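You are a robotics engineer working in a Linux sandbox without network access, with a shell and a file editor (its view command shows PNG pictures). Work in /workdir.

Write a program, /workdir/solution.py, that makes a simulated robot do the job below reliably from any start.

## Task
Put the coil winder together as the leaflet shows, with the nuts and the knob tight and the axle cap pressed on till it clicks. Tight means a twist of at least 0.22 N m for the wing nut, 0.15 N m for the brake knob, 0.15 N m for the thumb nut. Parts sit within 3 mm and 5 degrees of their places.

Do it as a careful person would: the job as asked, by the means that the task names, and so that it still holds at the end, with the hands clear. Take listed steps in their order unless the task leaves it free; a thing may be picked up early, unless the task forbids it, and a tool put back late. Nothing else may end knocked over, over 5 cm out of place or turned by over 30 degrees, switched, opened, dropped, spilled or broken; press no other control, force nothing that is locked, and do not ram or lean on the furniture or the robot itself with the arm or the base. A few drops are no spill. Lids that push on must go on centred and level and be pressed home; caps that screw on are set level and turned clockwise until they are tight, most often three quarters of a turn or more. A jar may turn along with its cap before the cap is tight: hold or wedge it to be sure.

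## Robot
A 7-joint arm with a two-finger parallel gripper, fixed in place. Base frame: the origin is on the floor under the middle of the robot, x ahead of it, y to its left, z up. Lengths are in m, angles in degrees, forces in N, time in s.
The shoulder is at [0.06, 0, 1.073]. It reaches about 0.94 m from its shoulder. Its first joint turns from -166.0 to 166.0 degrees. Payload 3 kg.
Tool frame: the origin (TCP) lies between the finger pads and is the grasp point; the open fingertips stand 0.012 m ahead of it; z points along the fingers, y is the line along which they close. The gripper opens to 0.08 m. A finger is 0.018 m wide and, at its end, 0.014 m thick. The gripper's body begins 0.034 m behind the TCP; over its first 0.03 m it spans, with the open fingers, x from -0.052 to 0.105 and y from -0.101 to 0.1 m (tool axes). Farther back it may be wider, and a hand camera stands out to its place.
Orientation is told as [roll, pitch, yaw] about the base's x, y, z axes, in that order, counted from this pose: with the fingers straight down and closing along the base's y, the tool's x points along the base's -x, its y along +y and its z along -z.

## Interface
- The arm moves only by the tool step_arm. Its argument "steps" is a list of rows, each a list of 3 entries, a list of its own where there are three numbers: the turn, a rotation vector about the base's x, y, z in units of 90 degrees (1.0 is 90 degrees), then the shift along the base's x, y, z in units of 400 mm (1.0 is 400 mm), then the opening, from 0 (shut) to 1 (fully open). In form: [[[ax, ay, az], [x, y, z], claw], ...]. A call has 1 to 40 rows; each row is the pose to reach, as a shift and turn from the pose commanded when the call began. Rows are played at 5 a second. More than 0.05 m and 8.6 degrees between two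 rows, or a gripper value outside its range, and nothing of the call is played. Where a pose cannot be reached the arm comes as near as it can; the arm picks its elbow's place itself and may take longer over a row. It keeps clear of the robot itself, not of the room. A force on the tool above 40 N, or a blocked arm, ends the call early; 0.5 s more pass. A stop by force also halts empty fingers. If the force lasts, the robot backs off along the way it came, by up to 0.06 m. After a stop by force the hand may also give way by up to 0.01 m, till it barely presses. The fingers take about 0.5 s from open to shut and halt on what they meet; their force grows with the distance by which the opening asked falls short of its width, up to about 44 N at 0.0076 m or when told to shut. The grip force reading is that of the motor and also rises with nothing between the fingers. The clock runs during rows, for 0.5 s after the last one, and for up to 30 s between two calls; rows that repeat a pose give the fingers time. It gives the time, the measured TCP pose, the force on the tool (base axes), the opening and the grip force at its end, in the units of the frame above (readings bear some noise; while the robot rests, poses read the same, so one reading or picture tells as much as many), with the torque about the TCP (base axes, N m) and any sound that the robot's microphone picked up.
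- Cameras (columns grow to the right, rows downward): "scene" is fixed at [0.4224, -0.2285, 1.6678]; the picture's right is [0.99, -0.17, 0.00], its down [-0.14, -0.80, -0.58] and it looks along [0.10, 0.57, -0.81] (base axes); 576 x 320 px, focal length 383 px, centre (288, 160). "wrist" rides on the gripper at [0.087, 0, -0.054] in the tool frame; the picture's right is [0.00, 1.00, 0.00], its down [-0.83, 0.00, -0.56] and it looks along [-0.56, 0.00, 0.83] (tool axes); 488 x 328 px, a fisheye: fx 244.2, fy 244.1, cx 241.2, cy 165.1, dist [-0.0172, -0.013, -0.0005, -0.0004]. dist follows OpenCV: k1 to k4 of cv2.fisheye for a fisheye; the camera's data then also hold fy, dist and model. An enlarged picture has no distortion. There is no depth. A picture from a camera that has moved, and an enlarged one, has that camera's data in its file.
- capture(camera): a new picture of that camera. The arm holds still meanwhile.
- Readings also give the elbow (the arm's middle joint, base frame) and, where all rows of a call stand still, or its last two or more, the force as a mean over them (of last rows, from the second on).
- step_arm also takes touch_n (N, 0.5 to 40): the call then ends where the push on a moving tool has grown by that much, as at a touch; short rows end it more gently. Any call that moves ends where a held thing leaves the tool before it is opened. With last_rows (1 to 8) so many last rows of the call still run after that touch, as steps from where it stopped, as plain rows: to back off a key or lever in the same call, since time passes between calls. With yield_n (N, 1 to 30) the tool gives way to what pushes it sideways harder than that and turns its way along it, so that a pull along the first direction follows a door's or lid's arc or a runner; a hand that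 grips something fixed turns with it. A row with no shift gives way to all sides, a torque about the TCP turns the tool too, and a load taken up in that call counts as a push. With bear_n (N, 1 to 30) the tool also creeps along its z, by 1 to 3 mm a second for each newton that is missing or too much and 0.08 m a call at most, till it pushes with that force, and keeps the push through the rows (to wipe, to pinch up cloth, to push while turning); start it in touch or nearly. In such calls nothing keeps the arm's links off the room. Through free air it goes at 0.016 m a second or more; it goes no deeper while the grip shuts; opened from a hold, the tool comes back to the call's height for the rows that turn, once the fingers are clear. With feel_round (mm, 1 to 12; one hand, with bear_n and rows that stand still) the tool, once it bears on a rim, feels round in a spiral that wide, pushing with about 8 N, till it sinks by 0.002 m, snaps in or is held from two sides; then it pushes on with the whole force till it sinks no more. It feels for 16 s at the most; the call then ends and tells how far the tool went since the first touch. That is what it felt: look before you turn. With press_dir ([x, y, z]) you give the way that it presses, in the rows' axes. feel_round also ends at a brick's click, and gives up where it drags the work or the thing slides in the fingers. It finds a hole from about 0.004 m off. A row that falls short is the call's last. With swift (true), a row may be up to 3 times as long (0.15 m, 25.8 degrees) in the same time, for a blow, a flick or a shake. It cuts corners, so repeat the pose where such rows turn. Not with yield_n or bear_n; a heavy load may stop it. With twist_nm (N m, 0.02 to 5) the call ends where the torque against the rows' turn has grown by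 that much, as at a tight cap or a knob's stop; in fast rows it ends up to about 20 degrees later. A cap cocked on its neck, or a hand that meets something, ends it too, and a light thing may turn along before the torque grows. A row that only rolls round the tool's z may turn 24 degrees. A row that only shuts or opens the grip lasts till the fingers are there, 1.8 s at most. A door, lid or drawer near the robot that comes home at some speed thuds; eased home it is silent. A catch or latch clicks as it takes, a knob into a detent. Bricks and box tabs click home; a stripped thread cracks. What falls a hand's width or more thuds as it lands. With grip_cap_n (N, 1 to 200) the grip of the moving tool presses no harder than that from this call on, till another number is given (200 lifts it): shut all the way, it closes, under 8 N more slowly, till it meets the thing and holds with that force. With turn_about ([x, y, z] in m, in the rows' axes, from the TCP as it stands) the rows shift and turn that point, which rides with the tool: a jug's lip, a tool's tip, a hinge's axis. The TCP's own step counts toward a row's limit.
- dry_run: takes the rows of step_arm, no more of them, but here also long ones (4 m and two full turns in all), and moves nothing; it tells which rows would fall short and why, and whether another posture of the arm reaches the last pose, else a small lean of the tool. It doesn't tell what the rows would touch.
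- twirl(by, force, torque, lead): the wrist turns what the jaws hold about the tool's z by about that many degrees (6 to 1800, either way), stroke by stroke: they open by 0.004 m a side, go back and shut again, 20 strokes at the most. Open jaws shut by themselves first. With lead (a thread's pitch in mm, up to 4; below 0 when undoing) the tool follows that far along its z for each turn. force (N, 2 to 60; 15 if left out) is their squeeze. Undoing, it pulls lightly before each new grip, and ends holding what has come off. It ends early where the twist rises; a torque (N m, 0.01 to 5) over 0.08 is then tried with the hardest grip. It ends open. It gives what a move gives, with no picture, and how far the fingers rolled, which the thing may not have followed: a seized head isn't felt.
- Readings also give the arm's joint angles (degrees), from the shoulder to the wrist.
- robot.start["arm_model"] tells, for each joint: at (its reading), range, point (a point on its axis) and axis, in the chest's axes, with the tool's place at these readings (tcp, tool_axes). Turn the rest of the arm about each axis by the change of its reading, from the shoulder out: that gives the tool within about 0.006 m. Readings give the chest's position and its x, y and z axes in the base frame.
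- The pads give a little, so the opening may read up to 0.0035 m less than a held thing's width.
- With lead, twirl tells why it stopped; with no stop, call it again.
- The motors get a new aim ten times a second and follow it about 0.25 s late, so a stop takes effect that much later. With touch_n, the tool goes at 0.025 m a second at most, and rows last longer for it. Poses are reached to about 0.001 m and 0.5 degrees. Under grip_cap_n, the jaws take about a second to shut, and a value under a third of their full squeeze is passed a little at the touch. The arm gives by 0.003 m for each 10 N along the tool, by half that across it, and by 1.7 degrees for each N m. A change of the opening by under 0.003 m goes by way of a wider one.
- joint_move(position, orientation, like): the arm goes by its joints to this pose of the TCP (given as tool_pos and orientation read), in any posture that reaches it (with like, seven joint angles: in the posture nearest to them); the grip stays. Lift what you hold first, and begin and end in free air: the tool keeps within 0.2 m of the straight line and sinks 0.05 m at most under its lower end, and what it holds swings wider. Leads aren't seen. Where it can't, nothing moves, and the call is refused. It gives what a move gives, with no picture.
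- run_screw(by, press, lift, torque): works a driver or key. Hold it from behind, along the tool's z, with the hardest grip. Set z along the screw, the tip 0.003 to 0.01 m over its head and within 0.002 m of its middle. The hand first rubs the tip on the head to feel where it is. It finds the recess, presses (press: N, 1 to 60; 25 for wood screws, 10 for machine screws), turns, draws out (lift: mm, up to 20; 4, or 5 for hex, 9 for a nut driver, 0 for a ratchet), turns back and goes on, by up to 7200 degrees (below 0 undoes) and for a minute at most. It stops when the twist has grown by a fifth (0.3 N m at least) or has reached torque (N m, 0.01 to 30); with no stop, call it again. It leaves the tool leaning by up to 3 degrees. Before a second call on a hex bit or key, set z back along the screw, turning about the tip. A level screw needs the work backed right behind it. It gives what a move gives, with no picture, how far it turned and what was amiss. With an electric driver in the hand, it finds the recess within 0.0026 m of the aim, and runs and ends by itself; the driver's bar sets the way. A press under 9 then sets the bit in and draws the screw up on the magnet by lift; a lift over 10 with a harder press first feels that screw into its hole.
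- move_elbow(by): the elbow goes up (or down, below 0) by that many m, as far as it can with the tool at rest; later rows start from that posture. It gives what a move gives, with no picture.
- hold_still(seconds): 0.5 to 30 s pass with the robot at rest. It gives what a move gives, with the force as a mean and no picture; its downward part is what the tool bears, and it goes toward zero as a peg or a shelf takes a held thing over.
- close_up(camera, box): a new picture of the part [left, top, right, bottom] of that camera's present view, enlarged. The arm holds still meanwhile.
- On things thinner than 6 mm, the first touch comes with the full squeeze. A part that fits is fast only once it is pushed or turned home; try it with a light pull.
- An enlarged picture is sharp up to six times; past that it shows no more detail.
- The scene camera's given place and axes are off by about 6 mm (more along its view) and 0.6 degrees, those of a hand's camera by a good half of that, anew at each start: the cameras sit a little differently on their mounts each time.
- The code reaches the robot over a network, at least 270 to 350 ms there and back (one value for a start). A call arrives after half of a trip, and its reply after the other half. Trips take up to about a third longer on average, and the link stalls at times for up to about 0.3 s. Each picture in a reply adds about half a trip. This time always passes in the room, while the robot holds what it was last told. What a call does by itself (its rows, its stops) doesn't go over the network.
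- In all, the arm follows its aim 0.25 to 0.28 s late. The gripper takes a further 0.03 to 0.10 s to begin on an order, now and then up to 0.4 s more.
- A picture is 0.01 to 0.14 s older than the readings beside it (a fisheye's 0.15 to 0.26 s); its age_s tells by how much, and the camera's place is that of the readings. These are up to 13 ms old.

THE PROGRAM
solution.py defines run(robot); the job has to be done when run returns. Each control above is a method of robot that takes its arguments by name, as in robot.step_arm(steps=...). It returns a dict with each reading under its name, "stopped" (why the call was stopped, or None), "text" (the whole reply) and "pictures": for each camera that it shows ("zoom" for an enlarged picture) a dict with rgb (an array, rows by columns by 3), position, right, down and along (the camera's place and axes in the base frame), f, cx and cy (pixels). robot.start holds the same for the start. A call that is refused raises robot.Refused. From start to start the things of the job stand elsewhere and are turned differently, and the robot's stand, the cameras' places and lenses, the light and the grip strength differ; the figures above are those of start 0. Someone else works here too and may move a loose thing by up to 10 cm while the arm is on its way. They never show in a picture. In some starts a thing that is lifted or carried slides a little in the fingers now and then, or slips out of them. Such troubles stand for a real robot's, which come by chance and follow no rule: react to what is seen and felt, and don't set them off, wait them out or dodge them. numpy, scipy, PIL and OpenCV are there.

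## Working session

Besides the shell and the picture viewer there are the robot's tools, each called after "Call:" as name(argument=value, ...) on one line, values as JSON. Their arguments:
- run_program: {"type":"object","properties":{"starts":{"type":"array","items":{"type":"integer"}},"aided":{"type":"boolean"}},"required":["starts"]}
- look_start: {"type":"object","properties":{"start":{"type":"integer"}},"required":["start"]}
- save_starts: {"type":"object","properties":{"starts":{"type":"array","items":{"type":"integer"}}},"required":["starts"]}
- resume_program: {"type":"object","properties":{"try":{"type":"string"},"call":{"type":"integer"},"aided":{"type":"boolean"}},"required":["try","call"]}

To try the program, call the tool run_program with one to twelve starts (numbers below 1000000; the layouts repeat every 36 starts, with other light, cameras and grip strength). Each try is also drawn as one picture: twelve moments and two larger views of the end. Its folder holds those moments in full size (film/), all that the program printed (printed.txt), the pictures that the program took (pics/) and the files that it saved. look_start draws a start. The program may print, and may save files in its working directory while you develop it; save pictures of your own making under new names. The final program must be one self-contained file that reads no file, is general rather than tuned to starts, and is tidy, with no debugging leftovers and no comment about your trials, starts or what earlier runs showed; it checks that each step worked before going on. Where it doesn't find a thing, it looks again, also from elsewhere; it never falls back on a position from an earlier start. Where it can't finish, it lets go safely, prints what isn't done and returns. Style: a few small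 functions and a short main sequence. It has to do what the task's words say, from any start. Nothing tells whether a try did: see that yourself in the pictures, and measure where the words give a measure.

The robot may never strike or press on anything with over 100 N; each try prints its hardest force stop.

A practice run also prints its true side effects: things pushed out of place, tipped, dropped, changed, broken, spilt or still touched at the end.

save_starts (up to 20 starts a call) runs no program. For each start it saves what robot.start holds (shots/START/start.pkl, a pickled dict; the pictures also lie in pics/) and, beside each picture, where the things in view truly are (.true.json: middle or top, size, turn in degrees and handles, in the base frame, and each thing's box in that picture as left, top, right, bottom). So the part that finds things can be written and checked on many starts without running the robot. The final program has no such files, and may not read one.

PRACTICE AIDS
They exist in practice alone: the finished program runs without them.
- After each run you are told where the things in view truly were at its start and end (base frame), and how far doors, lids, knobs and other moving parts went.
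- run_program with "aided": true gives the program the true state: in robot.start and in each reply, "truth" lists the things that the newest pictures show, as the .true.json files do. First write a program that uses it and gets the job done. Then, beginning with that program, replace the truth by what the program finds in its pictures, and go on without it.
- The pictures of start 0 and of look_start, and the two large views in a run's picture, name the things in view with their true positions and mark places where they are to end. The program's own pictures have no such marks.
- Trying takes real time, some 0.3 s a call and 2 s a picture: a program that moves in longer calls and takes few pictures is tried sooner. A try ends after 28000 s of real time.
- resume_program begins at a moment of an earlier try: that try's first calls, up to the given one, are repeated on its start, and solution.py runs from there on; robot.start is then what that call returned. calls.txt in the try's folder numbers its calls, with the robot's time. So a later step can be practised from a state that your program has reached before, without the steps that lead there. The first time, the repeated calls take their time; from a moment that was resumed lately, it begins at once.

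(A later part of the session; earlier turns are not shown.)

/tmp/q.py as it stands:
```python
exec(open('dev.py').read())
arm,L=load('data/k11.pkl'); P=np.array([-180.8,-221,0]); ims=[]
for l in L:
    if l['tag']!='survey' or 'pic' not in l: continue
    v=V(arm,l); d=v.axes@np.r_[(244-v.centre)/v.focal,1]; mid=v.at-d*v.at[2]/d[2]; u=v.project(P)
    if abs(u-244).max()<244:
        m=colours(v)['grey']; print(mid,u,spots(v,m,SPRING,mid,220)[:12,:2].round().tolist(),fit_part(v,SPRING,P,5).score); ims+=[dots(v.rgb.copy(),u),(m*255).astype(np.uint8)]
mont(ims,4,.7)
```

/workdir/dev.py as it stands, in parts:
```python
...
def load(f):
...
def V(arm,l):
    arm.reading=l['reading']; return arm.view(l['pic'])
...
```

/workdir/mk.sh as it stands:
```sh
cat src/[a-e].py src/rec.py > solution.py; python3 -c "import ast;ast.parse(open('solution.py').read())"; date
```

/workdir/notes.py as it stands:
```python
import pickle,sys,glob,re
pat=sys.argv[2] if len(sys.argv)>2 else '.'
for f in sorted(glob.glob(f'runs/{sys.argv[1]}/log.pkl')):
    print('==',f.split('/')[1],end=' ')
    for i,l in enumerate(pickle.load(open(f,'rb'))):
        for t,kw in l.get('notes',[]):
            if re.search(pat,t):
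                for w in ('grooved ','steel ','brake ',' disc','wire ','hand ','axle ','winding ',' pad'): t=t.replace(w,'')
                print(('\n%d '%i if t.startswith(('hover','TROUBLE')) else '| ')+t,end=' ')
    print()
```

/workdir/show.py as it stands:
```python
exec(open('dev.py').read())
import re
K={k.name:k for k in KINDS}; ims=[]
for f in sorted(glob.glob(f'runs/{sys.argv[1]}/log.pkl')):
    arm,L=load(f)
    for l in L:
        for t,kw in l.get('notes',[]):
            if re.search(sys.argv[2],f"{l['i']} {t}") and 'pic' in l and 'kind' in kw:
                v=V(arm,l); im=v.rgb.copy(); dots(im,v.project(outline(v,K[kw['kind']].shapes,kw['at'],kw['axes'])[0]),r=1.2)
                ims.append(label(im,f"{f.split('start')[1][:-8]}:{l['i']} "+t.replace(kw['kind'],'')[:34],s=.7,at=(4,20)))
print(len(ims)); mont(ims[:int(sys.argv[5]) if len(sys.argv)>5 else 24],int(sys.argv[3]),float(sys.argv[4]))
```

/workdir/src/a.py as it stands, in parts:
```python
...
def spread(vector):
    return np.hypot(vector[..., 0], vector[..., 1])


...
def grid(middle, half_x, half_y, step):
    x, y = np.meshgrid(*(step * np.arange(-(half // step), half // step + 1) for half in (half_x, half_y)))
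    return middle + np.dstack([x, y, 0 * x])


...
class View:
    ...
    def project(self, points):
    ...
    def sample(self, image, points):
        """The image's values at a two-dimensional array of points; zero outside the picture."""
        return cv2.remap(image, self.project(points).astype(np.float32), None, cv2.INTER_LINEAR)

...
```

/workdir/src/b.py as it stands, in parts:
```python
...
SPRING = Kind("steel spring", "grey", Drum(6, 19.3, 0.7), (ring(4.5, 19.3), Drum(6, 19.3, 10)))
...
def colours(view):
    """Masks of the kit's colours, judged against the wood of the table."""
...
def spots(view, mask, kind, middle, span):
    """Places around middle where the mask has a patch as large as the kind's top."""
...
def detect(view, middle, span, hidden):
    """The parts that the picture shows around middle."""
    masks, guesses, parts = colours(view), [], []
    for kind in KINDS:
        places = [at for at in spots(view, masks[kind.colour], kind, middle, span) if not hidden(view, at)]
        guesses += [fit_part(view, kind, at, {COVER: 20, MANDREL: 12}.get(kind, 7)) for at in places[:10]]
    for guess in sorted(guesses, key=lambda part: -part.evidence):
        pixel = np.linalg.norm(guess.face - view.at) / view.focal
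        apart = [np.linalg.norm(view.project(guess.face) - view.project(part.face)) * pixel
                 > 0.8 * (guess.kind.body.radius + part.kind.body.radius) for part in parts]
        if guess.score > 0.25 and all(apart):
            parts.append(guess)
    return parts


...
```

View /workdir/v/a.png

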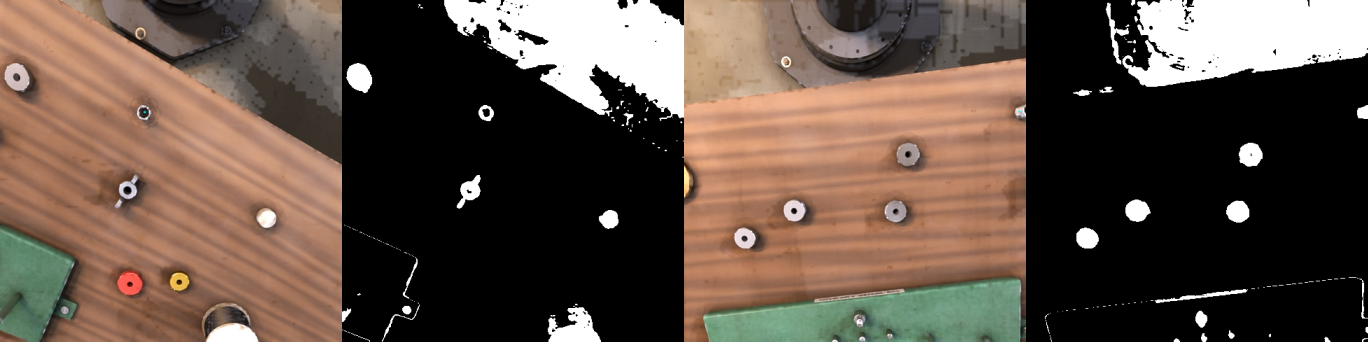

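```bash
cd /workdir && cat >> /tmp/q.py <<'E'
for l in L:
    if l['tag']!='survey' or 'pic' not in l: continue
    v=V(arm,l); u=v.project(P)
    if abs(u-244).max()<150:
        m=colours(v)['grey']; print(v.sample(m,grid(P+SPRING.body.tip,14,14,2)).round(1)); s=spots(v,m,SPRING,P,220); print([(i,p) for i,p in enumerate(s) if spread(p-P)<20])
E
python3 /tmp/q.py | tail -16
```

```text
[[0.  0.  0.  0.  0.  0.  0.  0.  0.  0.  0.  0.  0.  0.  0. ]
 [0.  0.  0.  0.  0.  0.  0.  0.  0.  0.  0.  0.  0.  0.  0. ]
 [0.  0.  0.  0.  0.  0.  0.  0.  0.  0.  0.  0.  0.  0.  0. ]
 [0.  0.  0.  0.  0.  0.  0.  0.  0.  0.  0.  0.  0.  0.  0. ]
 [0.  0.  0.  0.  0.  0.  0.6 0.  0.  0.  0.  0.  0.  0.  0. ]
 [0.  0.  0.  0.  0.6 1.  1.  1.  1.  0.1 0.  0.  0.  0.  0. ]
 [0.  0.  0.  0.2 1.  1.  0.  0.  1.  1.  0.  0.  0.  0.  0. ]
 [0.  0.  0.  0.5 1.  0.  0.  0.  0.  1.  0.  0.  0.  0.  0. ]
 [0.  0.  0.  0.  1.  0.5 0.  0.  1.  1.  0.1 0.  0.  0.  0. ]
 [0.  0.  0.  0.1 1.  1.  0.9 1.  1.  1.  0.  0.  0.  0.  0. ]
 [0.  0.  0.  0.  0.  0.9 1.  1.  1.  0.  0.  0.  0.  0.  0. ]
 [0.  0.  0.  0.  0.  0.  0.  0.  0.  0.  0.  0.  0.  0.  0. ]
 [0.  0.  0.  0.  0.  0.  0.  0.  0.  0.  0.  0.  0.  0.  0. ]
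 [0.  0.  0.  0.  0.  0.  0.  0.  0.  0.  0.  0.  0.  0.  0. ]
 [0.  0.  0.  0.  0.  0.  0.  0.  0.  0.  0.  0.  0.  0.  0. ]]
[(14, array([-182.8, -221. ,    0. ]))]
```

```bash
cd /workdir && sed -i 's/for at in places\[:10\]\]/for at in places[:25]]/' src/b.py && python3 -m pyflakes --version 2>/dev/null; sh mk.sh
```

```text
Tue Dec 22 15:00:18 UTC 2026
```

Call:
run_program(starts=[0,1,2,3,4,5,7,10,13,15], aided=true)

```text
start 0: the program ran to its end; ended at 1663 s after 903 calls; force stops 0; side effects: none; picture: runs/017_start0/film.png
truly, at the start (base frame, m): cork disc middle [0.769, 0.192, 0.744], turned -3.0 degrees; wire spool middle [0.2, 0.674, 0.765], turned -158.0 degrees; felt pad middle [0.233, 0.772, 0.744], turned 19.0 degrees; felt pad middle [0.427, 0.325, 0.744], turned -138.0 degrees; steel spring middle [0.492, 0.216, 0.75], turned -8.0 degrees; grooved roller middle [0.31, 0.385, 0.746], turned -55.0 degrees; grooved roller middle [0.467, 0.293, 0.746], turned 13.0 degrees; grooved roller middle [0.233, 0.411, 0.746], turned -159.0 degrees; grooved roller middle [0.661, 0.245, 0.746], turned -80.0 degrees; grooved roller middle [0.546, 0.23, 0.746], turned -166.0 degrees; roller cover middle [0.705, 0.053, 0.744], turned 125.0 degrees; hand wheel middle [0.865, 0.356, 0.762], turned -147.0 degrees; winding mandrel middle [0.306, 0.631, 0.81], turned -11.0 degrees; wing nut middle [0.396, 0.747, 0.75], turned 21.0 degrees; brake knob middle [0.356, 0.426, 0.746], turned -101.0 degrees; thumb nut middle [0.304, 0.521, 0.744], turned -91.0 degrees
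truly, at the end (base frame, m): wire spool middle [0.428, 0.548, 0.789], turned -178.0 degrees; felt pad middle [0.464, 0.495, 0.76], turned -21.0 degrees; felt pad middle [0.464, 0.495, 0.768], turned -142.0 degrees; steel spring middle [0.463, 0.495, 0.782], turned -178.0 degrees; grooved roller middle [0.488, 0.456, 0.762], turned -134.0 degrees; grooved roller middle [0.53, 0.414, 0.762], turned 151.0 degrees; roller cover middle [0.517, 0.443, 0.773], turned 135.0 degrees; hand wheel middle [0.627, 0.365, 0.798], turned -38.0 degrees; winding mandrel middle [0.588, 0.376, 0.82], turned -41.0 degrees; wing nut middle [0.428, 0.548, 0.824], turned 89.0 degrees; brake knob middle [0.464, 0.495, 0.798], turned -127.0 degrees; thumb nut middle [0.492, 0.419, 0.782], turned 150.0 degrees; thumb nut middle [0.54, 0.467, 0.782], turned -160.0 degrees; axle cap middle [0.627, 0.366, 0.8], turned 48.0 degrees; coil winder leaflet middle [0.725, 0.624, 0.873], turned -50.0 degrees; wooden block middle [0.306, 0.631, 0.753], turned -11.0 degrees
The grooved roller: it has slid in the fingers.
The hand wheel: it slipped out of the fingers.
The axle cap: it slipped out of the fingers.
The axle cap: it does not click on.
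The axle cap: it has slid in the fingers.
The axle cap: it has slid in the fingers.
The axle cap: it has slid in the fingers.
The axle cap: it has slid in the fingers.
The coil winder is put together.
## calls 904 sim 1663.3 real 1605

start 1: the program ran to its end; ended at 892 s after 445 calls; force stops 1, the hardest at 40 N; side effects: none; picture: runs/017_start1/film.png
truly, at the start (base frame, m): cork disc middle [0.718, 0.002, 0.744], turned 173.0 degrees; wire spool middle [0.326, 0.693, 0.765], turned 109.0 degrees; felt pad middle [0.063, 0.446, 0.744], turned 89.0 degrees; felt pad middle [0.43, 0.141, 0.744], turned 4.0 degrees; steel spring middle [0.065, 0.518, 0.75], turned 54.0 degrees; grooved roller middle [0.514, 0.419, 0.746], turned -145.0 degrees; grooved roller middle [0.528, -0.018, 0.746], turned -168.0 degrees; grooved roller middle [0.805, 0.304, 0.746], turned -159.0 degrees; grooved roller middle [0.304, 0.295, 0.746], turned 100.0 degrees; grooved roller middle [0.243, 0.317, 0.746], turned 49.0 degrees; roller cover middle [0.664, 0.141, 0.744], turned 96.0 degrees; hand wheel middle [0.796, 0.071, 0.762], turned 89.0 degrees; winding mandrel middle [0.146, 0.55, 0.81], turned -34.0 degrees; wing nut middle [0.121, 0.42, 0.75], turned 92.0 degrees; brake knob middle [0.376, 0.632, 0.746], turned -71.0 degrees; thumb nut middle [0.21, 0.382, 0.744], turned -3.0 degrees
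truly, at the end (base frame, m): cork disc middle [0.718, 0.002, 0.744], turned 173.0 degrees; wire spool middle [0.326, 0.693, 0.765], turned 109.0 degrees; felt pad middle [0.063, 0.446, 0.744], turned 89.0 degrees; felt pad middle [0.43, 0.141, 0.744], turned 4.0 degrees; steel spring middle [0.065, 0.518, 0.75], turned 54.0 degrees; grooved roller middle [0.514, 0.419, 0.746], turned -145.0 degrees; grooved roller middle [0.529, 0.007, 0.751], turned -75.0 degrees; grooved roller middle [0.805, 0.304, 0.746], turned -159.0 degrees; grooved roller middle [0.304, 0.295, 0.746], turned 100.0 degrees; grooved roller middle [0.243, 0.317, 0.746], turned 49.0 degrees; roller cover middle [0.664, 0.141, 0.744], turned 96.0 degrees; hand wheel middle [0.796, 0.071, 0.762], turned 89.0 degrees; winding mandrel middle [0.146, 0.55, 0.81], turned -34.0 degrees; wing nut middle [0.121, 0.42, 0.75], turned 92.0 degrees; brake knob middle [0.376, 0.632, 0.746], turned -71.0 degrees; thumb nut middle [0.21, 0.382, 0.744], turned -3.0 degrees
The grooved roller: it slipped out of the fingers.
The grooved roller: the fingers cannot get at it.
The grooved roller: the fingers cannot get at it.
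The grooved roller: the fingers cannot get at it.
The grooved roller: the fingers cannot get at it.
The grooved roller: the fingers cannot get at it.
The grooved roller: the fingers cannot get at it.
Stopped: the grooved roller could not be fitted. Not done: grooved roller, roller cover, thumb nut, felt pad, steel spring, brake knob, cork disc, wire spool, wing nut, hand wheel, axle cap, winding mandrel.
## calls 446 sim 891.9 real 996

start 2: the program ran to its end; ended at 1948 s after 884 calls; force stops 0; side effects: none; picture: runs/017_start2/film.png
truly, at the start (base frame, m): cork disc middle [0.507, 0.14, 0.744], turned -23.0 degrees; wire spool middle [0.023, 0.636, 0.765], turned -148.0 degrees; felt pad middle [0.222, 0.392, 0.744], turned -126.0 degrees; felt pad middle [0.357, 0.18, 0.744], turned 77.0 degrees; steel spring middle [0.157, 0.38, 0.75], turned 83.0 degrees; grooved roller middle [0.33, 0.335, 0.746], turned 167.0 degrees; grooved roller middle [0.593, 0.145, 0.746], turned 167.0 degrees; grooved roller middle [0.278, 0.279, 0.746], turned -74.0 degrees; grooved roller middle [0.387, 0.3, 0.746], turned -12.0 degrees; grooved roller middle [0.255, 0.429, 0.746], turned 157.0 degrees; roller cover middle [0.636, 0.329, 0.744], turned -126.0 degrees; hand wheel middle [0.523, 0.276, 0.762], turned 162.0 degrees; winding mandrel middle [0.15, 0.825, 0.81], turned -62.0 degrees; wing nut middle [0.173, 0.508, 0.75], turned 102.0 degrees; brake knob middle [0.123, 0.478, 0.746], turned 98.0 degrees; thumb nut middle [0.2, 0.444, 0.744], turned 20.0 degrees
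truly, at the end (base frame, m): cork disc middle [0.507, 0.14, 0.744], turned -23.0 degrees; wire spool middle [0.023, 0.636, 0.765], turned -148.0 degrees; felt pad middle [0.222, 0.392, 0.744], turned -126.0 degrees; steel spring middle [0.157, 0.38, 0.75], turned 83.0 degrees; grooved roller middle [0.336, 0.496, 0.762], turned -102.0 degrees; grooved roller middle [0.332, 0.471, 0.762], turned -115.0 degrees; grooved roller middle [0.357, 0.475, 0.762], turned -164.0 degrees; grooved roller middle [0.311, 0.492, 0.762], turned -106.0 degrees; roller cover middle [0.636, 0.329, 0.744], turned -126.0 degrees; hand wheel middle [0.523, 0.276, 0.762], turned 162.0 degrees; winding mandrel middle [0.15, 0.825, 0.81], turned -62.0 degrees; wing nut middle [0.173, 0.508, 0.75], turned 102.0 degrees; brake knob middle [0.123, 0.478, 0.746], turned 98.0 degrees; thumb nut middle [0.2, 0.444, 0.744], turned 20.0 degrees; axle cap middle [0.186, 0.65, 0.747], turned -64.0 degrees
The grooved roller: it slipped out of the fingers.
Stopped: a grooved roller is nowhere to be seen. Not done: grooved roller, roller cover, thumb nut, felt pad, steel spring, brake knob, cork disc, wire spool, wing nut, hand wheel, axle cap, winding mandrel.
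## calls 885 sim 1948.1 real 1928

start 3: the program ran to its end; ended at 1109 s after 829 calls; force stops 0; side effects: none; picture: runs/017_start3/film.png
truly, at the start (base frame, m): cork disc middle [0.693, 0.148, 0.744], turned -87.0 degrees; wire spool middle [0.247, 0.521, 0.765], turned 8.0 degrees; felt pad middle [0.314, 0.362, 0.744], turned 71.0 degrees; felt pad middle [0.383, 0.236, 0.744], turned -101.0 degrees; steel spring middle [0.052, 0.67, 0.75], turned 179.0 degrees; grooved roller middle [0.376, 0.309, 0.746], turned -82.0 degrees; grooved roller middle [0.486, 0.028, 0.746], turned -22.0 degrees; grooved roller middle [0.47, 0.094, 0.746], turned -22.0 degrees; grooved roller middle [0.44, 0.155, 0.746], turned -41.0 degrees; grooved roller middle [0.247, 0.366, 0.746], turned 133.0 degrees; roller cover middle [0.607, 0.037, 0.744], turned 35.0 degrees; hand wheel middle [0.623, 0.23, 0.762], turned -163.0 degrees; winding mandrel middle [0.395, 0.644, 0.81], turned -12.0 degrees; wing nut middle [0.087, 0.496, 0.75], turned 176.0 degrees; brake knob middle [0.329, 0.696, 0.746], turned -179.0 degrees; thumb nut middle [0.414, 0.279, 0.744], turned 54.0 degrees
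truly, at the end (base frame, m): cork disc middle [0.693, 0.148, 0.744], turned -87.0 degrees; wire spool middle [0.247, 0.521, 0.765], turned 8.0 degrees; felt pad middle [0.314, 0.362, 0.744], turned 71.0 degrees; felt pad middle [0.383, 0.236, 0.744], turned -101.0 degrees; steel spring middle [0.052, 0.67, 0.75], turned 179.0 degrees; grooved roller middle [0.46, 0.343, 0.762], turned -175.0 degrees; grooved roller middle [0.417, 0.386, 0.762], turned -147.0 degrees; roller cover middle [0.445, 0.372, 0.773], turned 135.0 degrees; hand wheel middle [0.623, 0.23, 0.762], turned -163.0 degrees; winding mandrel middle [0.395, 0.644, 0.81], turned -12.0 degrees; wing nut middle [0.087, 0.496, 0.75], turned 176.0 degrees; brake knob middle [0.329, 0.696, 0.746], turned -179.0 degrees; thumb nut middle [0.421, 0.348, 0.782], turned 143.0 degrees; thumb nut middle [0.367, 0.171, 0.744], turned -32.0 degrees; axle cap middle [0.216, 0.327, 0.747], turned -97.0 degrees; coil winder leaflet middle [0.713, 0.446, 0.873], turned -54.0 degrees
The grooved roller: the fingers did not get hold of it.
The thumb nut: it turns without getting tight.
Stopped: row 1 steps farther than a row can; nothing moved. Not done: thumb nut, felt pad, steel spring, brake knob, cork disc, wire spool, wing nut, hand wheel, axle cap, winding mandrel.
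## calls 829 sim 1109.1 real 1291

start 4: the program ran to its end; ended at 1354 s after 717 calls; force stops 0; side effects: none; picture: runs/017_start4/film.png
truly, at the start (base frame, m): cork disc middle [0.777, -0.267, 0.744], turned 117.0 degrees; wire spool middle [0.408, 0.043, 0.765], turned 149.0 degrees; felt pad middle [0.673, 0.029, 0.744], turned -115.0 degrees; felt pad middle [0.472, -0.267, 0.744], turned 116.0 degrees; steel spring middle [0.684, 0.173, 0.75], turned 115.0 degrees; grooved roller middle [0.542, -0.19, 0.746], turned -64.0 degrees; grooved roller middle [0.476, 0.088, 0.746], turned -174.0 degrees; grooved roller middle [0.372, -0.064, 0.746], turned 104.0 degrees; grooved roller middle [0.678, -0.194, 0.746], turned 53.0 degrees; grooved roller middle [0.343, 0.369, 0.746], turned 164.0 degrees; roller cover middle [0.423, -0.356, 0.744], turned -34.0 degrees; hand wheel middle [0.443, -0.165, 0.762], turned -38.0 degrees; winding mandrel middle [0.551, 0.3, 0.81], turned -94.0 degrees; wing nut middle [0.393, 0.171, 0.75], turned 166.0 degrees; brake knob middle [0.552, 0.42, 0.746], turned 16.0 degrees; thumb nut middle [0.369, 0.285, 0.744], turned -114.0 degrees
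truly, at the end (base frame, m): wire spool middle [0.59, 0.185, 0.789], turned 159.0 degrees; felt pad middle [0.578, 0.122, 0.768], turned -5.0 degrees; felt pad middle [0.577, 0.122, 0.76], turned 176.0 degrees; grooved roller middle [0.568, 0.078, 0.762], turned 6.0 degrees; grooved roller middle [0.568, 0.018, 0.762], turned 95.0 degrees; roller cover middle [0.578, 0.049, 0.773], turned 90.0 degrees; hand wheel middle [0.602, -0.085, 0.798], turned -90.0 degrees; winding mandrel middle [0.582, -0.05, 0.82], turned -134.0 degrees; wing nut middle [0.59, 0.185, 0.824], turned 50.0 degrees; brake knob middle [0.578, 0.122, 0.798], turned -31.0 degrees; thumb nut middle [0.612, 0.048, 0.782], turned 52.0 degrees; thumb nut middle [0.544, 0.048, 0.782], turned 178.0 degrees; axle cap middle [0.602, -0.085, 0.8], turned -126.0 degrees; coil winder leaflet middle [0.845, 0.119, 0.873], turned -93.0 degrees; wooden block middle [0.551, 0.3, 0.753], turned -94.0 degrees
The axle cap: it has slid in the fingers.
The coil winder is put together.
## calls 718 sim 1354.1 real 1324

start 5: the program ran to its end; ended at 1036 s after 556 calls; force stops 0; side effects: none; picture: runs/017_start5/film.png
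truly, at the start (base frame, m): cork disc middle [0.817, 0.317, 0.744], turned -174.0 degrees; wire spool middle [0.184, 0.478, 0.765], turned 130.0 degrees; felt pad middle [0.097, 0.588, 0.744], turned -144.0 degrees; felt pad middle [0.676, 0.045, 0.744], turned 99.0 degrees; steel spring middle [0.346, 0.701, 0.75], turned 140.0 degrees; grooved roller middle [0.403, 0.558, 0.746], turned -150.0 degrees; grooved roller middle [0.549, 0.397, 0.746], turned 103.0 degrees; grooved roller middle [0.324, 0.357, 0.746], turned -145.0 degrees; grooved roller middle [0.501, 0.165, 0.746], turned 164.0 degrees; grooved roller middle [0.583, 0.069, 0.746], turned -17.0 degrees; roller cover middle [0.73, -0.039, 0.744], turned -53.0 degrees; hand wheel middle [0.393, 0.239, 0.762], turned -17.0 degrees; winding mandrel middle [0.3, 0.537, 0.81], turned -65.0 degrees; wing nut middle [0.136, 0.536, 0.75], turned 85.0 degrees; brake knob middle [0.281, 0.442, 0.746], turned -150.0 degrees; thumb nut middle [0.201, 0.661, 0.744], turned 116.0 degrees
truly, at the end (base frame, m): cork disc middle [0.817, 0.317, 0.744], turned -174.0 degrees; wire spool middle [0.184, 0.478, 0.765], turned 130.0 degrees; felt pad middle [0.428, 0.388, 0.768], turned -154.0 degrees; felt pad middle [0.429, 0.389, 0.76], turned 168.0 degrees; steel spring middle [0.429, 0.388, 0.782], turned 10.0 degrees; grooved roller middle [0.495, 0.308, 0.762], turned -8.0 degrees; grooved roller middle [0.499, 0.333, 0.762], turned -87.0 degrees; grooved roller middle [0.452, 0.351, 0.762], turned -66.0 degrees; roller cover middle [0.481, 0.337, 0.773], turned -45.0 degrees; hand wheel middle [0.393, 0.239, 0.762], turned -17.0 degrees; winding mandrel middle [0.3, 0.537, 0.81], turned -65.0 degrees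; wing nut middle [0.136, 0.536, 0.75], turned 85.0 degrees; brake knob middle [0.429, 0.389, 0.798], turned 25.0 degrees; thumb nut middle [0.457, 0.313, 0.782], turned -15.0 degrees; thumb nut middle [0.505, 0.361, 0.782], turned -16.0 degrees; axle cap middle [0.235, 0.406, 0.747], turned -129.0 degrees
The grooved roller: the fingers did not get hold of it.
The cork disc: the arm did not get through: out of reach.
The cork disc: there is no free way.
The cork disc: there is no free way.
The cork disc: there is no free way.
The cork disc: there is no free way.
Stopped: the arm did not get through: out of reach. Not done: cork disc, wire spool, wing nut, hand wheel, axle cap, winding mandrel.
## calls 557 sim 1035.9 real 1069

start 7: the program ran to its end; ended at 511 s after 279 calls; force stops 0; side effects: none; picture: runs/017_start7/film.png
truly, at the start (base frame, m): cork disc middle [0.427, 0.292, 0.744], turned -77.0 degrees; wire spool middle [0.349, 0.358, 0.765], turned -177.0 degrees; felt pad middle [0.272, 0.455, 0.744], turned 34.0 degrees; felt pad middle [0.556, 0.1, 0.744], turned 73.0 degrees; steel spring middle [0.236, 0.665, 0.75], turned 1.0 degrees; grooved roller middle [0.525, 0.485, 0.746], turned -165.0 degrees; grooved roller middle [0.194, 0.415, 0.746], turned -144.0 degrees; grooved roller middle [0.554, 0.165, 0.746], turned -151.0 degrees; grooved roller middle [0.5, 0.182, 0.746], turned -41.0 degrees; grooved roller middle [0.264, 0.513, 0.746], turned 164.0 degrees; roller cover middle [0.82, 0.315, 0.744], turned -152.0 degrees; hand wheel middle [0.63, 0.255, 0.762], turned 96.0 degrees; winding mandrel middle [0.189, 0.648, 0.81], turned -44.0 degrees; wing nut middle [0.363, 0.662, 0.75], turned -65.0 degrees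; brake knob middle [0.274, 0.625, 0.746], turned 77.0 degrees; thumb nut middle [0.159, 0.515, 0.744], turned 43.0 degrees
truly, at the end (base frame, m): cork disc middle [0.427, 0.292, 0.744], turned -77.0 degrees; wire spool middle [0.349, 0.358, 0.765], turned -177.0 degrees; felt pad middle [0.272, 0.455, 0.744], turned 34.0 degrees; felt pad middle [0.556, 0.1, 0.744], turned 73.0 degrees; grooved roller middle [0.463, 0.439, 0.762], turned 105.0 degrees; grooved roller middle [0.459, 0.414, 0.762], turned -14.0 degrees; grooved roller middle [0.438, 0.435, 0.762], turned -110.0 degrees; grooved roller middle [0.417, 0.456, 0.762], turned 77.0 degrees; grooved roller middle [0.442, 0.461, 0.762], turned 114.0 degrees; roller cover middle [0.804, 0.255, 0.744], turned -152.0 degrees; hand wheel middle [0.63, 0.255, 0.762], turned 96.0 degrees; wing nut middle [0.363, 0.662, 0.75], turned -65.0 degrees; thumb nut middle [0.727, 0.289, 0.744], turned 116.0 degrees
The roller cover: there is no free way.
The roller cover: there is no free way.
The roller cover: there is no free way.
The roller cover: there is no free way.
The roller cover: there is no free way.
The roller cover: it is not where it was seen.
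The roller cover: there is no free way.
Stopped: the roller cover could not be fitted. Not done: roller cover, thumb nut, felt pad, steel spring, brake knob, cork disc, wire spool, wing nut, hand wheel, axle cap, winding mandrel.
## calls 280 sim 511.0 real 578

start 10: the program ran to its end; ended at 2642 s after 2054 calls; force stops 0; side effects: none; picture: runs/017_start10/film.png
truly, at the start (base frame, m): cork disc middle [0.217, -0.622, 0.744], turned 15.0 degrees; wire spool middle [0.689, 0.012, 0.765], turned -93.0 degrees; felt pad middle [0.397, -0.157, 0.744], turned -71.0 degrees; felt pad middle [0.298, -0.552, 0.744], turned 169.0 degrees; steel spring middle [0.28, -0.267, 0.75], turned 35.0 degrees; grooved roller middle [0.536, -0.158, 0.746], turned 51.0 degrees; grooved roller middle [0.433, -0.097, 0.746], turned -104.0 degrees; grooved roller middle [0.233, -0.272, 0.746], turned -119.0 degrees; grooved roller middle [0.256, -0.213, 0.746], turned 67.0 degrees; grooved roller middle [0.314, -0.229, 0.746], turned -82.0 degrees; roller cover middle [0.085, -0.44, 0.744], turned -101.0 degrees; hand wheel middle [0.207, -0.371, 0.762], turned 19.0 degrees; winding mandrel middle [0.732, -0.153, 0.81], turned -131.0 degrees; wing nut middle [0.511, 0.021, 0.75], turned -65.0 degrees; brake knob middle [0.6, -0.144, 0.746], turned 171.0 degrees; thumb nut middle [0.641, -0.238, 0.744], turned 29.0 degrees
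truly, at the end (base frame, m): cork disc middle [0.217, -0.622, 0.744], turned 15.0 degrees; wire spool middle [0.689, 0.012, 0.765], turned -93.0 degrees; felt pad middle [0.397, -0.157, 0.744], turned -71.0 degrees; felt pad middle [0.298, -0.552, 0.744], turned 169.0 degrees; steel spring middle [0.28, -0.267, 0.75], turned 35.0 degrees; grooved roller middle [0.379, -0.353, 0.762], turned -164.0 degrees; grooved roller middle [0.421, -0.311, 0.762], turned 168.0 degrees; roller cover middle [0.407, -0.34, 0.773], turned -136.0 degrees; hand wheel middle [0.205, -0.371, 0.762], turned 18.0 degrees; winding mandrel middle [0.732, -0.153, 0.81], turned -131.0 degrees; wing nut middle [0.511, 0.021, 0.75], turned -65.0 degrees; brake knob middle [0.6, -0.144, 0.746], turned 171.0 degrees; thumb nut middle [0.383, -0.315, 0.782], turned -50.0 degrees; thumb nut middle [0.246, -0.301, 0.744], turned -135.0 degrees; axle cap middle [0.785, -0.189, 0.747], turned 4.0 degrees; coil winder leaflet middle [0.625, -0.492, 0.873], turned -127.0 degrees
The roller cover: it slipped out of the fingers.
The roller cover: it has slid in the fingers.
The thumb nut: it turns without getting tight.
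The thumb nut: it is not where it was seen.
The thumb nut: it turns without getting tight.
Stopped: row 1 steps farther than a row can; nothing moved. Not done: thumb nut, felt pad, steel spring, brake knob, cork disc, wire spool, wing nut, hand wheel, axle cap, winding mandrel.
## calls 2054 sim 2641.7 real 3176

start 13: the program ran to its end; ended at 1876 s after 975 calls; force stops 0; side effects: none; picture: runs/017_start13/film.png
truly, at the start (base frame, m): cork disc middle [0.646, -0.431, 0.744], turned -171.0 degrees; wire spool middle [0.739, 0.24, 0.765], turned -120.0 degrees; felt pad middle [0.839, -0.035, 0.744], turned -23.0 degrees; felt pad middle [0.558, -0.273, 0.744], turned 64.0 degrees; steel spring middle [0.598, 0.055, 0.75], turned 86.0 degrees; grooved roller middle [0.79, -0.311, 0.746], turned 16.0 degrees; grooved roller middle [0.845, -0.191, 0.746], turned 94.0 degrees; grooved roller middle [0.569, -0.056, 0.746], turned -33.0 degrees; grooved roller middle [0.613, 0.249, 0.746], turned 162.0 degrees; grooved roller middle [0.637, 0.093, 0.746], turned 113.0 degrees; roller cover middle [0.624, -0.148, 0.744], turned 177.0 degrees; hand wheel middle [0.698, -0.331, 0.762], turned -161.0 degrees; winding mandrel middle [0.9, 0.286, 0.81], turned -71.0 degrees; wing nut middle [0.621, 0.19, 0.75], turned 68.0 degrees; brake knob middle [0.631, -0.03, 0.746], turned 67.0 degrees; thumb nut middle [0.835, 0.11, 0.744], turned 21.0 degrees
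truly, at the end (base frame, m): wire spool middle [0.739, 0.135, 0.789], turned -136.0 degrees; felt pad middle [0.728, 0.072, 0.76], turned 6.0 degrees; felt pad middle [0.728, 0.072, 0.768], turned 104.0 degrees; grooved roller middle [0.718, -0.032, 0.762], turned 15.0 degrees; grooved roller middle [0.738, -0.017, 0.762], turned -166.0 degrees; grooved roller middle [0.718, 0.028, 0.762], turned -95.0 degrees; roller cover middle [0.728, -0.002, 0.773], turned -90.0 degrees; hand wheel middle [0.752, -0.135, 0.798], turned -90.0 degrees; winding mandrel middle [0.9, 0.286, 0.81], turned -71.0 degrees; wing nut middle [0.74, 0.135, 0.824], turned 38.0 degrees; brake knob middle [0.728, 0.072, 0.798], turned -23.0 degrees; thumb nut middle [0.762, -0.002, 0.782], turned -104.0 degrees; thumb nut middle [0.694, -0.002, 0.782], turned -137.0 degrees; axle cap middle [0.67, -0.252, 0.747], turned 174.0 degrees; coil winder leaflet middle [1.008, 0.007, 0.873], turned -101.0 degrees
The thumb nut: it has slid in the fingers.
The wing nut: the fingers did not get hold of it.
The axle cap: it does not click on.
The axle cap: it has slid in the fingers.
The axle cap: it does not click on.
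The axle cap: it does not click on.
The axle cap: it does not click on.
The axle cap: it does not click on.
The axle cap: it does not click on.
Stopped: the axle cap could not be fitted. Not done: axle cap, winding mandrel.
## calls 976 sim 1876.0 real 1893

start 15: the program ran to its end; ended at 1851 s after 1067 calls; force stops 0; side effects: none; picture: runs/017_start15/film.png
truly, at the start (base frame, m): cork disc middle [0.661, 0.386, 0.744], turned -46.0 degrees; wire spool middle [0.285, 0.751, 0.765], turned -105.0 degrees; felt pad middle [0.401, 0.646, 0.744], turned -98.0 degrees; felt pad middle [0.553, 0.146, 0.744], turned -18.0 degrees; steel spring middle [0.236, 0.839, 0.75], turned -150.0 degrees; grooved roller middle [0.315, 0.307, 0.746], turned -90.0 degrees; grooved roller middle [0.28, 0.441, 0.746], turned 61.0 degrees; grooved roller middle [0.703, 0.217, 0.746], turned 28.0 degrees; grooved roller middle [0.339, 0.357, 0.746], turned -63.0 degrees; grooved roller middle [0.485, 0.239, 0.746], turned 35.0 degrees; roller cover middle [0.447, 0.156, 0.744], turned -44.0 degrees; hand wheel middle [0.593, 0.272, 0.762], turned -142.0 degrees; winding mandrel middle [0.081, 0.696, 0.81], turned -52.0 degrees; wing nut middle [0.002, 0.715, 0.75], turned 89.0 degrees; brake knob middle [0.105, 0.475, 0.746], turned 110.0 degrees; thumb nut middle [0.214, 0.536, 0.744], turned 77.0 degrees
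truly, at the end (base frame, m): wire spool middle [0.322, 0.583, 0.789], turned -115.0 degrees; felt pad middle [0.358, 0.53, 0.76], turned -118.0 degrees; felt pad middle [0.358, 0.531, 0.768], turned 12.0 degrees; grooved roller middle [0.428, 0.475, 0.762], turned -30.0 degrees; grooved roller middle [0.424, 0.449, 0.762], turned 122.0 degrees; roller cover middle [0.41, 0.478, 0.773], turned -45.0 degrees; hand wheel middle [0.521, 0.401, 0.798], turned -45.0 degrees; winding mandrel middle [0.482, 0.412, 0.82], turned -90.0 degrees; wing nut middle [0.322, 0.583, 0.824], turned 96.0 degrees; brake knob middle [0.358, 0.53, 0.798], turned -116.0 degrees; thumb nut middle [0.386, 0.454, 0.782], turned -15.0 degrees; thumb nut middle [0.434, 0.502, 0.782], turned -52.0 degrees; axle cap middle [0.521, 0.401, 0.8], turned 19.0 degrees; coil winder leaflet middle [0.609, 0.657, 0.873], turned -44.0 degrees
The grooved roller: it slipped out of the fingers.
The grooved roller: the fingers did not get hold of it.
The wing nut: it slipped out of the fingers.
The axle cap: it has slid in the fingers.
The coil winder is put together.
## calls 1068 sim 1850.7 real 1901
```

```bash
cd /workdir; python3 notes.py 017_start1 'TROU|stray|survey' | cut -c1-700 | head -6; python3 notes.py 017_start2 'TROU|stray|survey' | cut -c1-900 | head -3; python3 notes.py 017_start3 'TROU|stop|tight|loose|pull' | cut -c1-1500; python3 notes.py '017_start[045]' 'stop|tight|loose|pull'| cut -c1-900
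```

```text
== 017_start1 | survey 18 spring:0.38 
101 TROUBLE roller it slipped out of the fingers [ 235.9 -163.6 76.1] | stray roller 0.3 [ 315.3 -201. 10.9] [0.4 0.9 0.3] | stray roller 0.31 [ 311.1 -199.3 13.1] [0.4 0.8 0.3] | stray roller 0.28 [190.9 9.3 12.4] [-0.9 0.1 -0.3] | stray roller 0.37 [ 318. -191.6 13.2] [-0.5 -0.9 -0.1] | stray roller 0.29 [ 322.2 -192.3 15.3] [-0.4 -0.8 -0.3] | stray roller 0.31 [ 317.3 -202.7 10. ] [0.5 0.8 0.3] | stray roller 0.35 [ 316.2 -204. 10. ] [0.5 0.9 0.1] | stray roller 0.28 [190.8 9.4 13.5] [-0.9 0.1 -0.3] | stray roller 0.26 [488.3 62.8 12.1] [-0.6 -0.7 -0.4] | stray roller 0.33 [ -46.1 -153.3 9.3] [ 0.3 -0.2 0.9] | stray roller 0.35 [ 28.9 134.9 11.4] [0.1 0.8 0.6] | stray roller 0.19 [304.3 2
267 TROUBLE roller the fingers cannot get at it [-148.7 165.8 311.6] | stray roller 0.26 [-117.9 131. 17.8] [ 0.1 -1. -0.1] | stray roller 0.22 [-114.6 119.7 17.2] [-0.1 1. 0.1] | stray roller 0.37 [ 19.7 133.3 12.6] [0. 1. 0.2] 
302 TROUBLE roller the fingers cannot get at it [-149. 165.8 310.9] | stray roller 0.25 [-108. 120.2 18.2] [-0.1 1. 0.1] | stray roller 0.22 [-104.5 120.8 15.3] [-0.1 1. 0.1] | stray roller 0.38 [ 20. 133.3 12.4] [0. 1. 0.2] 
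337 TROUBLE roller the fingers cannot get at it [-148.4 167. 311.8] | stray roller 0.0 [-113.3 122.6 15.5] [0.1 1. 0.3] | stray roller 0.2 [-229.6 135.3 13.7] [-0.3 -0.3 0.9] | stray roller 0.38 [ 15. 133.3 13. ] [0.1 1. 0.2] 
372 TROUBLE roller the fingers cannot get at it [-149.9 165.1 312.6] | stray roller 0.25 [-118.3 131.1 18.3] [ 0.1 -1. -0.1] | stray roller 0.27 [-104.4 132.8 14.6] [ 0.1 -1. -0.1] | stray roller 0.37 [ 16.7 132.9 13.9] [0.1 1. 0.2] 
== 017_start2 | survey 21 cap:0.33 cap:0.27 cap:0.25 
119 TROUBLE roller it slipped out of the fingers [ 49.8 -28. 61.9] | stray roller 0.28 [ 94.9 -108.4 10.2] [-0.3 -0. 0.9] | stray roller 0.29 [ 94.3 -108.4 9.7] [0.2 0.2 1. ] | stray roller 0.3 [ 97.3 -183.8 8.8] [ 0.2 -0.1 1. ] | stray roller 0.28 [ 94.2 -108.5 9.2] [-0. 0.2 1. ] | stray roller 0.29 [ 53.1 163.4 15.4] [-0. 1. 0.3] | stray roller 0.27 [ 96.9 -184.3 10.7] [0. 0. 1.] | stray roller 0.21 [220. 180.8 19. ] [ 0. -1. -0.1] | stray roller 0.25 [-184.1 8.3 12.9] [-0.9 -0. 0.3] | stray roller 0.21 [-156. -155. 8.6] [0.3 0.1 0.9] | stray roller 0.2 [-93.1 173.2 16.3] [ 0. -1. -0.2] | stray roller 0.32 [414.8 -55.3 11. ] [-0.1 -0.1 1. ] | stray roller 0.24 [415.1 -54.5 10.9] [-0.3 -0.2 0.9] | stray roller 0.2 [534. 307.4 12.1] [ 0.2 -0.9 -0.5] | stray roller 0.21 [-349.2 -103.3 55.2] [-0.7 0.7 0.1] | stray roller 0.2 [-344.8 -101.4 53.3] [-0.6 0.7 0.4] | stray roller 0.11 [-338.3 8
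== 017_start3 
96 TROUBLE roller the fingers did not get hold of it [ 272. -215.5 17.1] | pull 8.6 | stop 2065.2 | loose 0.11 0.06 0.19 0.21 0.17 0.19 0.19 0.15 0.06 0.02 0.03 -0.03 0.08 0.08 0.17 0.22 0.07 0.15 0.11 0.1 0.06 0.01 0.07 0.07 0.19 0.23 0.13 0.18 0.13 0.04 | stop 2155.8 | loose 0.22 0.14 0.09 0.08 0.06 0.08 0.0 0.02 0.13 0.16 0.15 0.19 0.16 0.04 0.11 0.07 0.06 0.05 0.1 0.12 0.21 0.12 0.12 0.04 0.08 0.08 0.07 0.02 0.08 0.12 | stop 2246.69 | loose 0.16 0.14 0.12 0.14 0.14 0.07 0.08 0.04 0.12 0.11 0.24 0.12 0.16 0.09 0.12 0.08 0.02 -0.04 0.07 0.1 0.19 0.17 0.16 0.13 0.11 0.07 0.05 -0.07 0.1 0.12 | stop 2338.99 | loose 0.2 0.13 0.21 0.06 0.06 0.05 0.06 0.02 0.09 0.15 0.19 0.2 0.12 0.07 0.07 0.0 0.06 -0.05 0.07 0.1 0.15 0.18 0.12 0.14 0.1 0.07 0.04 -0.01 0.05 0.07 | stop 2432.79 | loose 0.28 0.13 0.2 0.17 0.13 0.05 0.08 0.02 0.06 0.2 0.17 0.18 0.14 0.15 0.07 0.02 0.07 -0.01 0.11 0.14 0.17 0.19 0.14 0.13 0.13 0.05 0.01 0.05 0.1 0.09 | stop 2527.09 | loose 0.2 0.11 0.16 0.2 0.11 0.01 0.11 0.02 0.08 0.15 0.24 0.2 0.14 0.18 0.11 0.06 0.05 0.01 -0.01 0.1 0.19 0.2 0.16 0.13 0.08 0.1 0.09 0.02 0.03 0.07 | stop 2623.08 | loose 0.22 0.16 0.15 0.16 0.13 0.09 0.06 0.01 0.09 0.14 0.15 0.14 0.19 0.14 0.14 0.09 0.07 0.02 0.06 0.17 0.14 0.17 0.12 0.16 0.05 0.04 0.07 0.06 0.07 0.17 | stop 2720.18 | loose 0.21 0.1 0.11 0.12 0.07 0.11 0.04 -0.02 0.11 0.15 0.21 0.19 0.16 0.13 0.12 0.01 0.04 -0.01 0.07 0.13 0.19 0.23 0.13 0.17 0.12 0.08 0.0 -0.02 0.1 0.17 | stop 2817.98 | loose 0.24 0.15 0.1 0.16 0.13
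798 TROUBLE thumb nut it turns without getting tight [ -0.2 -33.4 53.1] 
== 017_start0 | pull 11.9 | stop 2073.4 | tight 0.22 0.23 0.27 0.31 2.3 | pull 8.4 | stop 2078.9 | tight 0.21 0.15 0.26 0.24 0.3 0.34 2.2 | pull 8.0 | stop 2062.1 | tight 0.1 0.1 0.06 0.07 0.15 0.05 0.15 0.18 0.19 0.24 0.27 0.29 2.5 | pull 5.5 | stop 1951.15 | tight 0.14 0.2 0.24 0.27 0.18 0.38 0.29 0.31 0.3 0.2 0.22 0.4 4.8 | pull 0.3 | pull -0.0 | pull 0.2 | pull 6.8 
== 017_start4 | pull 7.6 | stop 2064.29 | tight 0.18 0.2 0.26 0.22 0.33 0.3 3.4 | pull 8.5 | stop 2068.0 | tight 0.1 0.13 0.27 0.21 0.2 0.29 0.23 0.38 3.5 | pull 4.6 | stop 2060.78 | tight 0.16 0.1 0.16 0.12 0.1 0.25 0.18 0.23 0.19 0.38 0.25 2.6 | pull 4.1 | stop 1952.07 | tight 0.12 0.1 0.24 0.16 0.2 0.28 0.23 0.21 0.13 0.21 0.27 0.38 0.48 3.9 | pull 0.9 | pull 0.5 | pull 4.1 
== 017_start5 | pull 10.5 | stop 2080.52 | tight 0.06 0.14 0.25 0.17 0.22 0.28 0.25 0.16 0.16 0.09 0.13 0.08 0.03 0.11 0.22 0.29 0.28 1.7 | pull 8.3 | stop 2082.42 | tight 0.15 0.14 0.19 0.25 0.28 0.23 0.27 0.14 0.16 0.05 0.08 0.11 0.08 0.13 0.23 0.28 0.28 2.6 | pull 12.6 | stop 2060.84 | tight 0.1 0.14 0.11 0.08 0.16 0.17 0.18 0.24 0.13 0.36 0.32 4.0 
```

```bash
cd /workdir && cat > heard.py <<'E'
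import pickle,glob,sys
for f in sorted(glob.glob(f'runs/{sys.argv[1]}/log.pkl')):
    L=pickle.load(open(f,'rb'))
    print(f[5:-8],max(l['r'].get('grip_force',0) for l in L),[(i,l['stack'][1:3],l['r']['heard']) for i,l in enumerate(L) if l['r'].get('heard')])
E
python3 heard.py '017*'; python3 notes.py '017_start13' 'cap|press|aim|depth|pull' | tail -18 | cut -c1-330; python3 show.py '017_start[04]' 'axle cap' 8 .4 32
```

```text
017_start0 44.7 [(708, ['set_on', 'travel'], 'thud'), (871, ['press_home', 'feel'], 'snap')]
017_start1 32.2 []
017_start10 26.3 []
017_start13 45.2 [(730, ['press_home', 'feel'], 'snap'), (732, ['press_home', 'holds_fast'], 'pop'), (734, ['press_home', 'feel'], 'snap'), (742, ['free_hand', 'put_down'], 'pop'), (798, ['press_home', 'feel'], 'snap'), (806, ['free_hand', 'put_down'], 'pop'), (838, ['press_home', 'feel'], 'snap'), (846, ['free_hand', 'put_down'], 'pop'), (878, ['press_home', 'feel'], 'snap'), (886, ['free_hand', 'put_down'], 'pop'), (918, ['press_home', 'feel'], 'snap'), (926, ['free_hand', 'put_down'], 'pop'), (958, ['press_home', 'feel'], 'snap'), (966, ['free_hand', 'put_down'], 'pop')]
017_start15 27.9 [(878, ['set_on', 'travel'], 'thud'), (1031, ['press_home', 'feel'], 'snap'), (1033, ['press_home', 'holds_fast'], 'pop'), (1035, ['press_home', 'feel'], 'snap')]
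017_start2 25.4 []
017_start3 24.7 []
017_start4 37.5 [(674, ['press_home', 'feel'], 'snap'), (676, ['press_home', 'holds_fast'], 'pop'), (678, ['press_home', 'feel'], 'snap')]
017_start5 30.4 []
017_start7 33.9 []
== 017_start13 | aim [-0.3 -0.2 3.3] 200 | depth 3.9 | aim [ 0.2 -0.7 3.3] 0 | depth 3.8 | aim [0.1 0.9 2.9] 220 | depth 0.7 | aim [0.1 0.1 4. ] 0 | depth 4.4 | aim [ 0.6 -0.2 2.4] 330 | depth 4.8 | aim [1. 0.3 3.4] 269.88 | depth 4.6 | aim [0.3 0. 2.6] 94.81 | depth 0.8 | pull 6.2 | aim [-0.1 0.3 3.7] 94.83 | depth 0.5 | pull 4
696 hover cap 0.59 [-0.7 0. 0. ] 110.0 8 | down cap [-280. 10. 0.] 7.9 [0.2 0.4 1.1] 
714 hover cap 0.6 [0.7 1.4 0. ] 60.03 0 | held cap 0.31 [ 0.4 -0.2 0. ] 17.3 | held cap 0.3 [-0.5 -0.3 -0. ] 17.3 | aim [-0.5 0. 2.8] 30 | depth 5.7 | press 12 52.2 snap | pull -0.5 | press 18 52.2 snap | pull -0.4 | press 26 52.2 None | pull -4.5 
741 TROUBLE cap it does not click on [134.2 24.7 67.7] | down cap [250. -60. 0.] 0.2 [-0.1 1.5 -0.4] 
754 hover cap 0.63 [0.3 1. 0. ] 20.14 0 | held cap 0.34 [ 0.5 -0.4 0. ] 17.1 | held cap 0.29 [-1.1 0.3 -0. ] 17.1 
766 TROUBLE cap it has slid in the fingers [134.1 24.4 91.2] | down cap [250. -60. 0.] 0.5 [-0.3 1.8 0. ] 
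778 hover cap 0.62 [0.4 2.1 0. ] 19.96 0 | held cap 0.37 [ 0.1 -0.4 0. ] 17.0 | held cap 0.28 [-0.1 -0. -0. ] 17.0 | aim [0.5 0.8 2.6] 30 | depth 1.8 | press 12 53.4 None | pull 0.3 | press 18 52.2 snap | pull -0.9 | press 26 52.1 None | pull -3.6 
805 TROUBLE cap it does not click on [133.3 24.3 68. ] | down cap [250. -60. 0.] 0.5 [ 0.5 1.9 -0.3] 
818 hover cap 0.62 [0.6 1.3 0. ] 19.88 0 | held cap 0.36 [ 0.6 -0.3 0. ] 17.2 | held cap 0.27 [-0.5 -0.2 -0. ] 17.2 | aim [0.7 3.1 2.2] 30 | depth 1.4 | press 12 53.6 None | pull 0.7 | press 18 52.4 snap | pull -2.5 | press 26 52.4 None | pull -2.3 
845 TROUBLE cap it does not click on [133.7 24.4 68.1] | down cap [250. -60. 0.] 0.2 [0.3 1.5 2.2] 
858 hover cap 0.62 [0.3 1.2 0. ] 19.89 0 | held cap 0.37 [ 0.7 -0.3 0. ] 16.9 | held cap 0.28 [-0. 0.6 -0. ] 16.9 | aim [-0.6 2.1 2.5] 30 | depth -0.2 | press 12 60.2 None | pull 0.6 | press 18 52.5 snap | pull 0.4 | press 26 52.4 None | pull -0.8 
885 TROUBLE cap it does not click on [134.1 24.5 68.8] | down cap [250. -60. 0.] 0.4 [0. 2.3 0.2] 
898 hover cap 0.63 [-0.5 2.2 0. ] 20.01 0 | held cap 0.37 [ 0.3 -0.3 -0. ] 17.4 | held cap 0.29 [-0.2 -0.1 -0. ] 17.4 | aim [0.3 1.7 3.7] 30 | depth 1.5 | press 12 53.5 None | pull -0.0 | press 18 52.3 snap | pull -1.0 | press 26 52.2 None | pull -3.4 
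925 TROUBLE cap it does not click on [134. 24.8 69.3] | down cap [250. -60. 0.] 0.1 [-0.1 2.2 -0.2] 
938 hover cap 0.63 [-0.2 2. 0. ] 20.22 0 | held cap 0.36 [ 0.6 -0.3 0. ] 17.2 | held cap 0.31 [-0.1 -0.1 -0. ] 17.2 | aim [0.2 1.8 2.6] 30 | depth 1.29 | press 12 53.61 None | pull 0.4 | press 18 52.61 snap | pull -1.4 | press 26 52.51 None | pull -3.6 
965 TROUBLE cap it does not click on [134.2 24.6 69.5] | down cap [250. -60. 0.] 0.3 [1. 2.2 0. ] 
28
```

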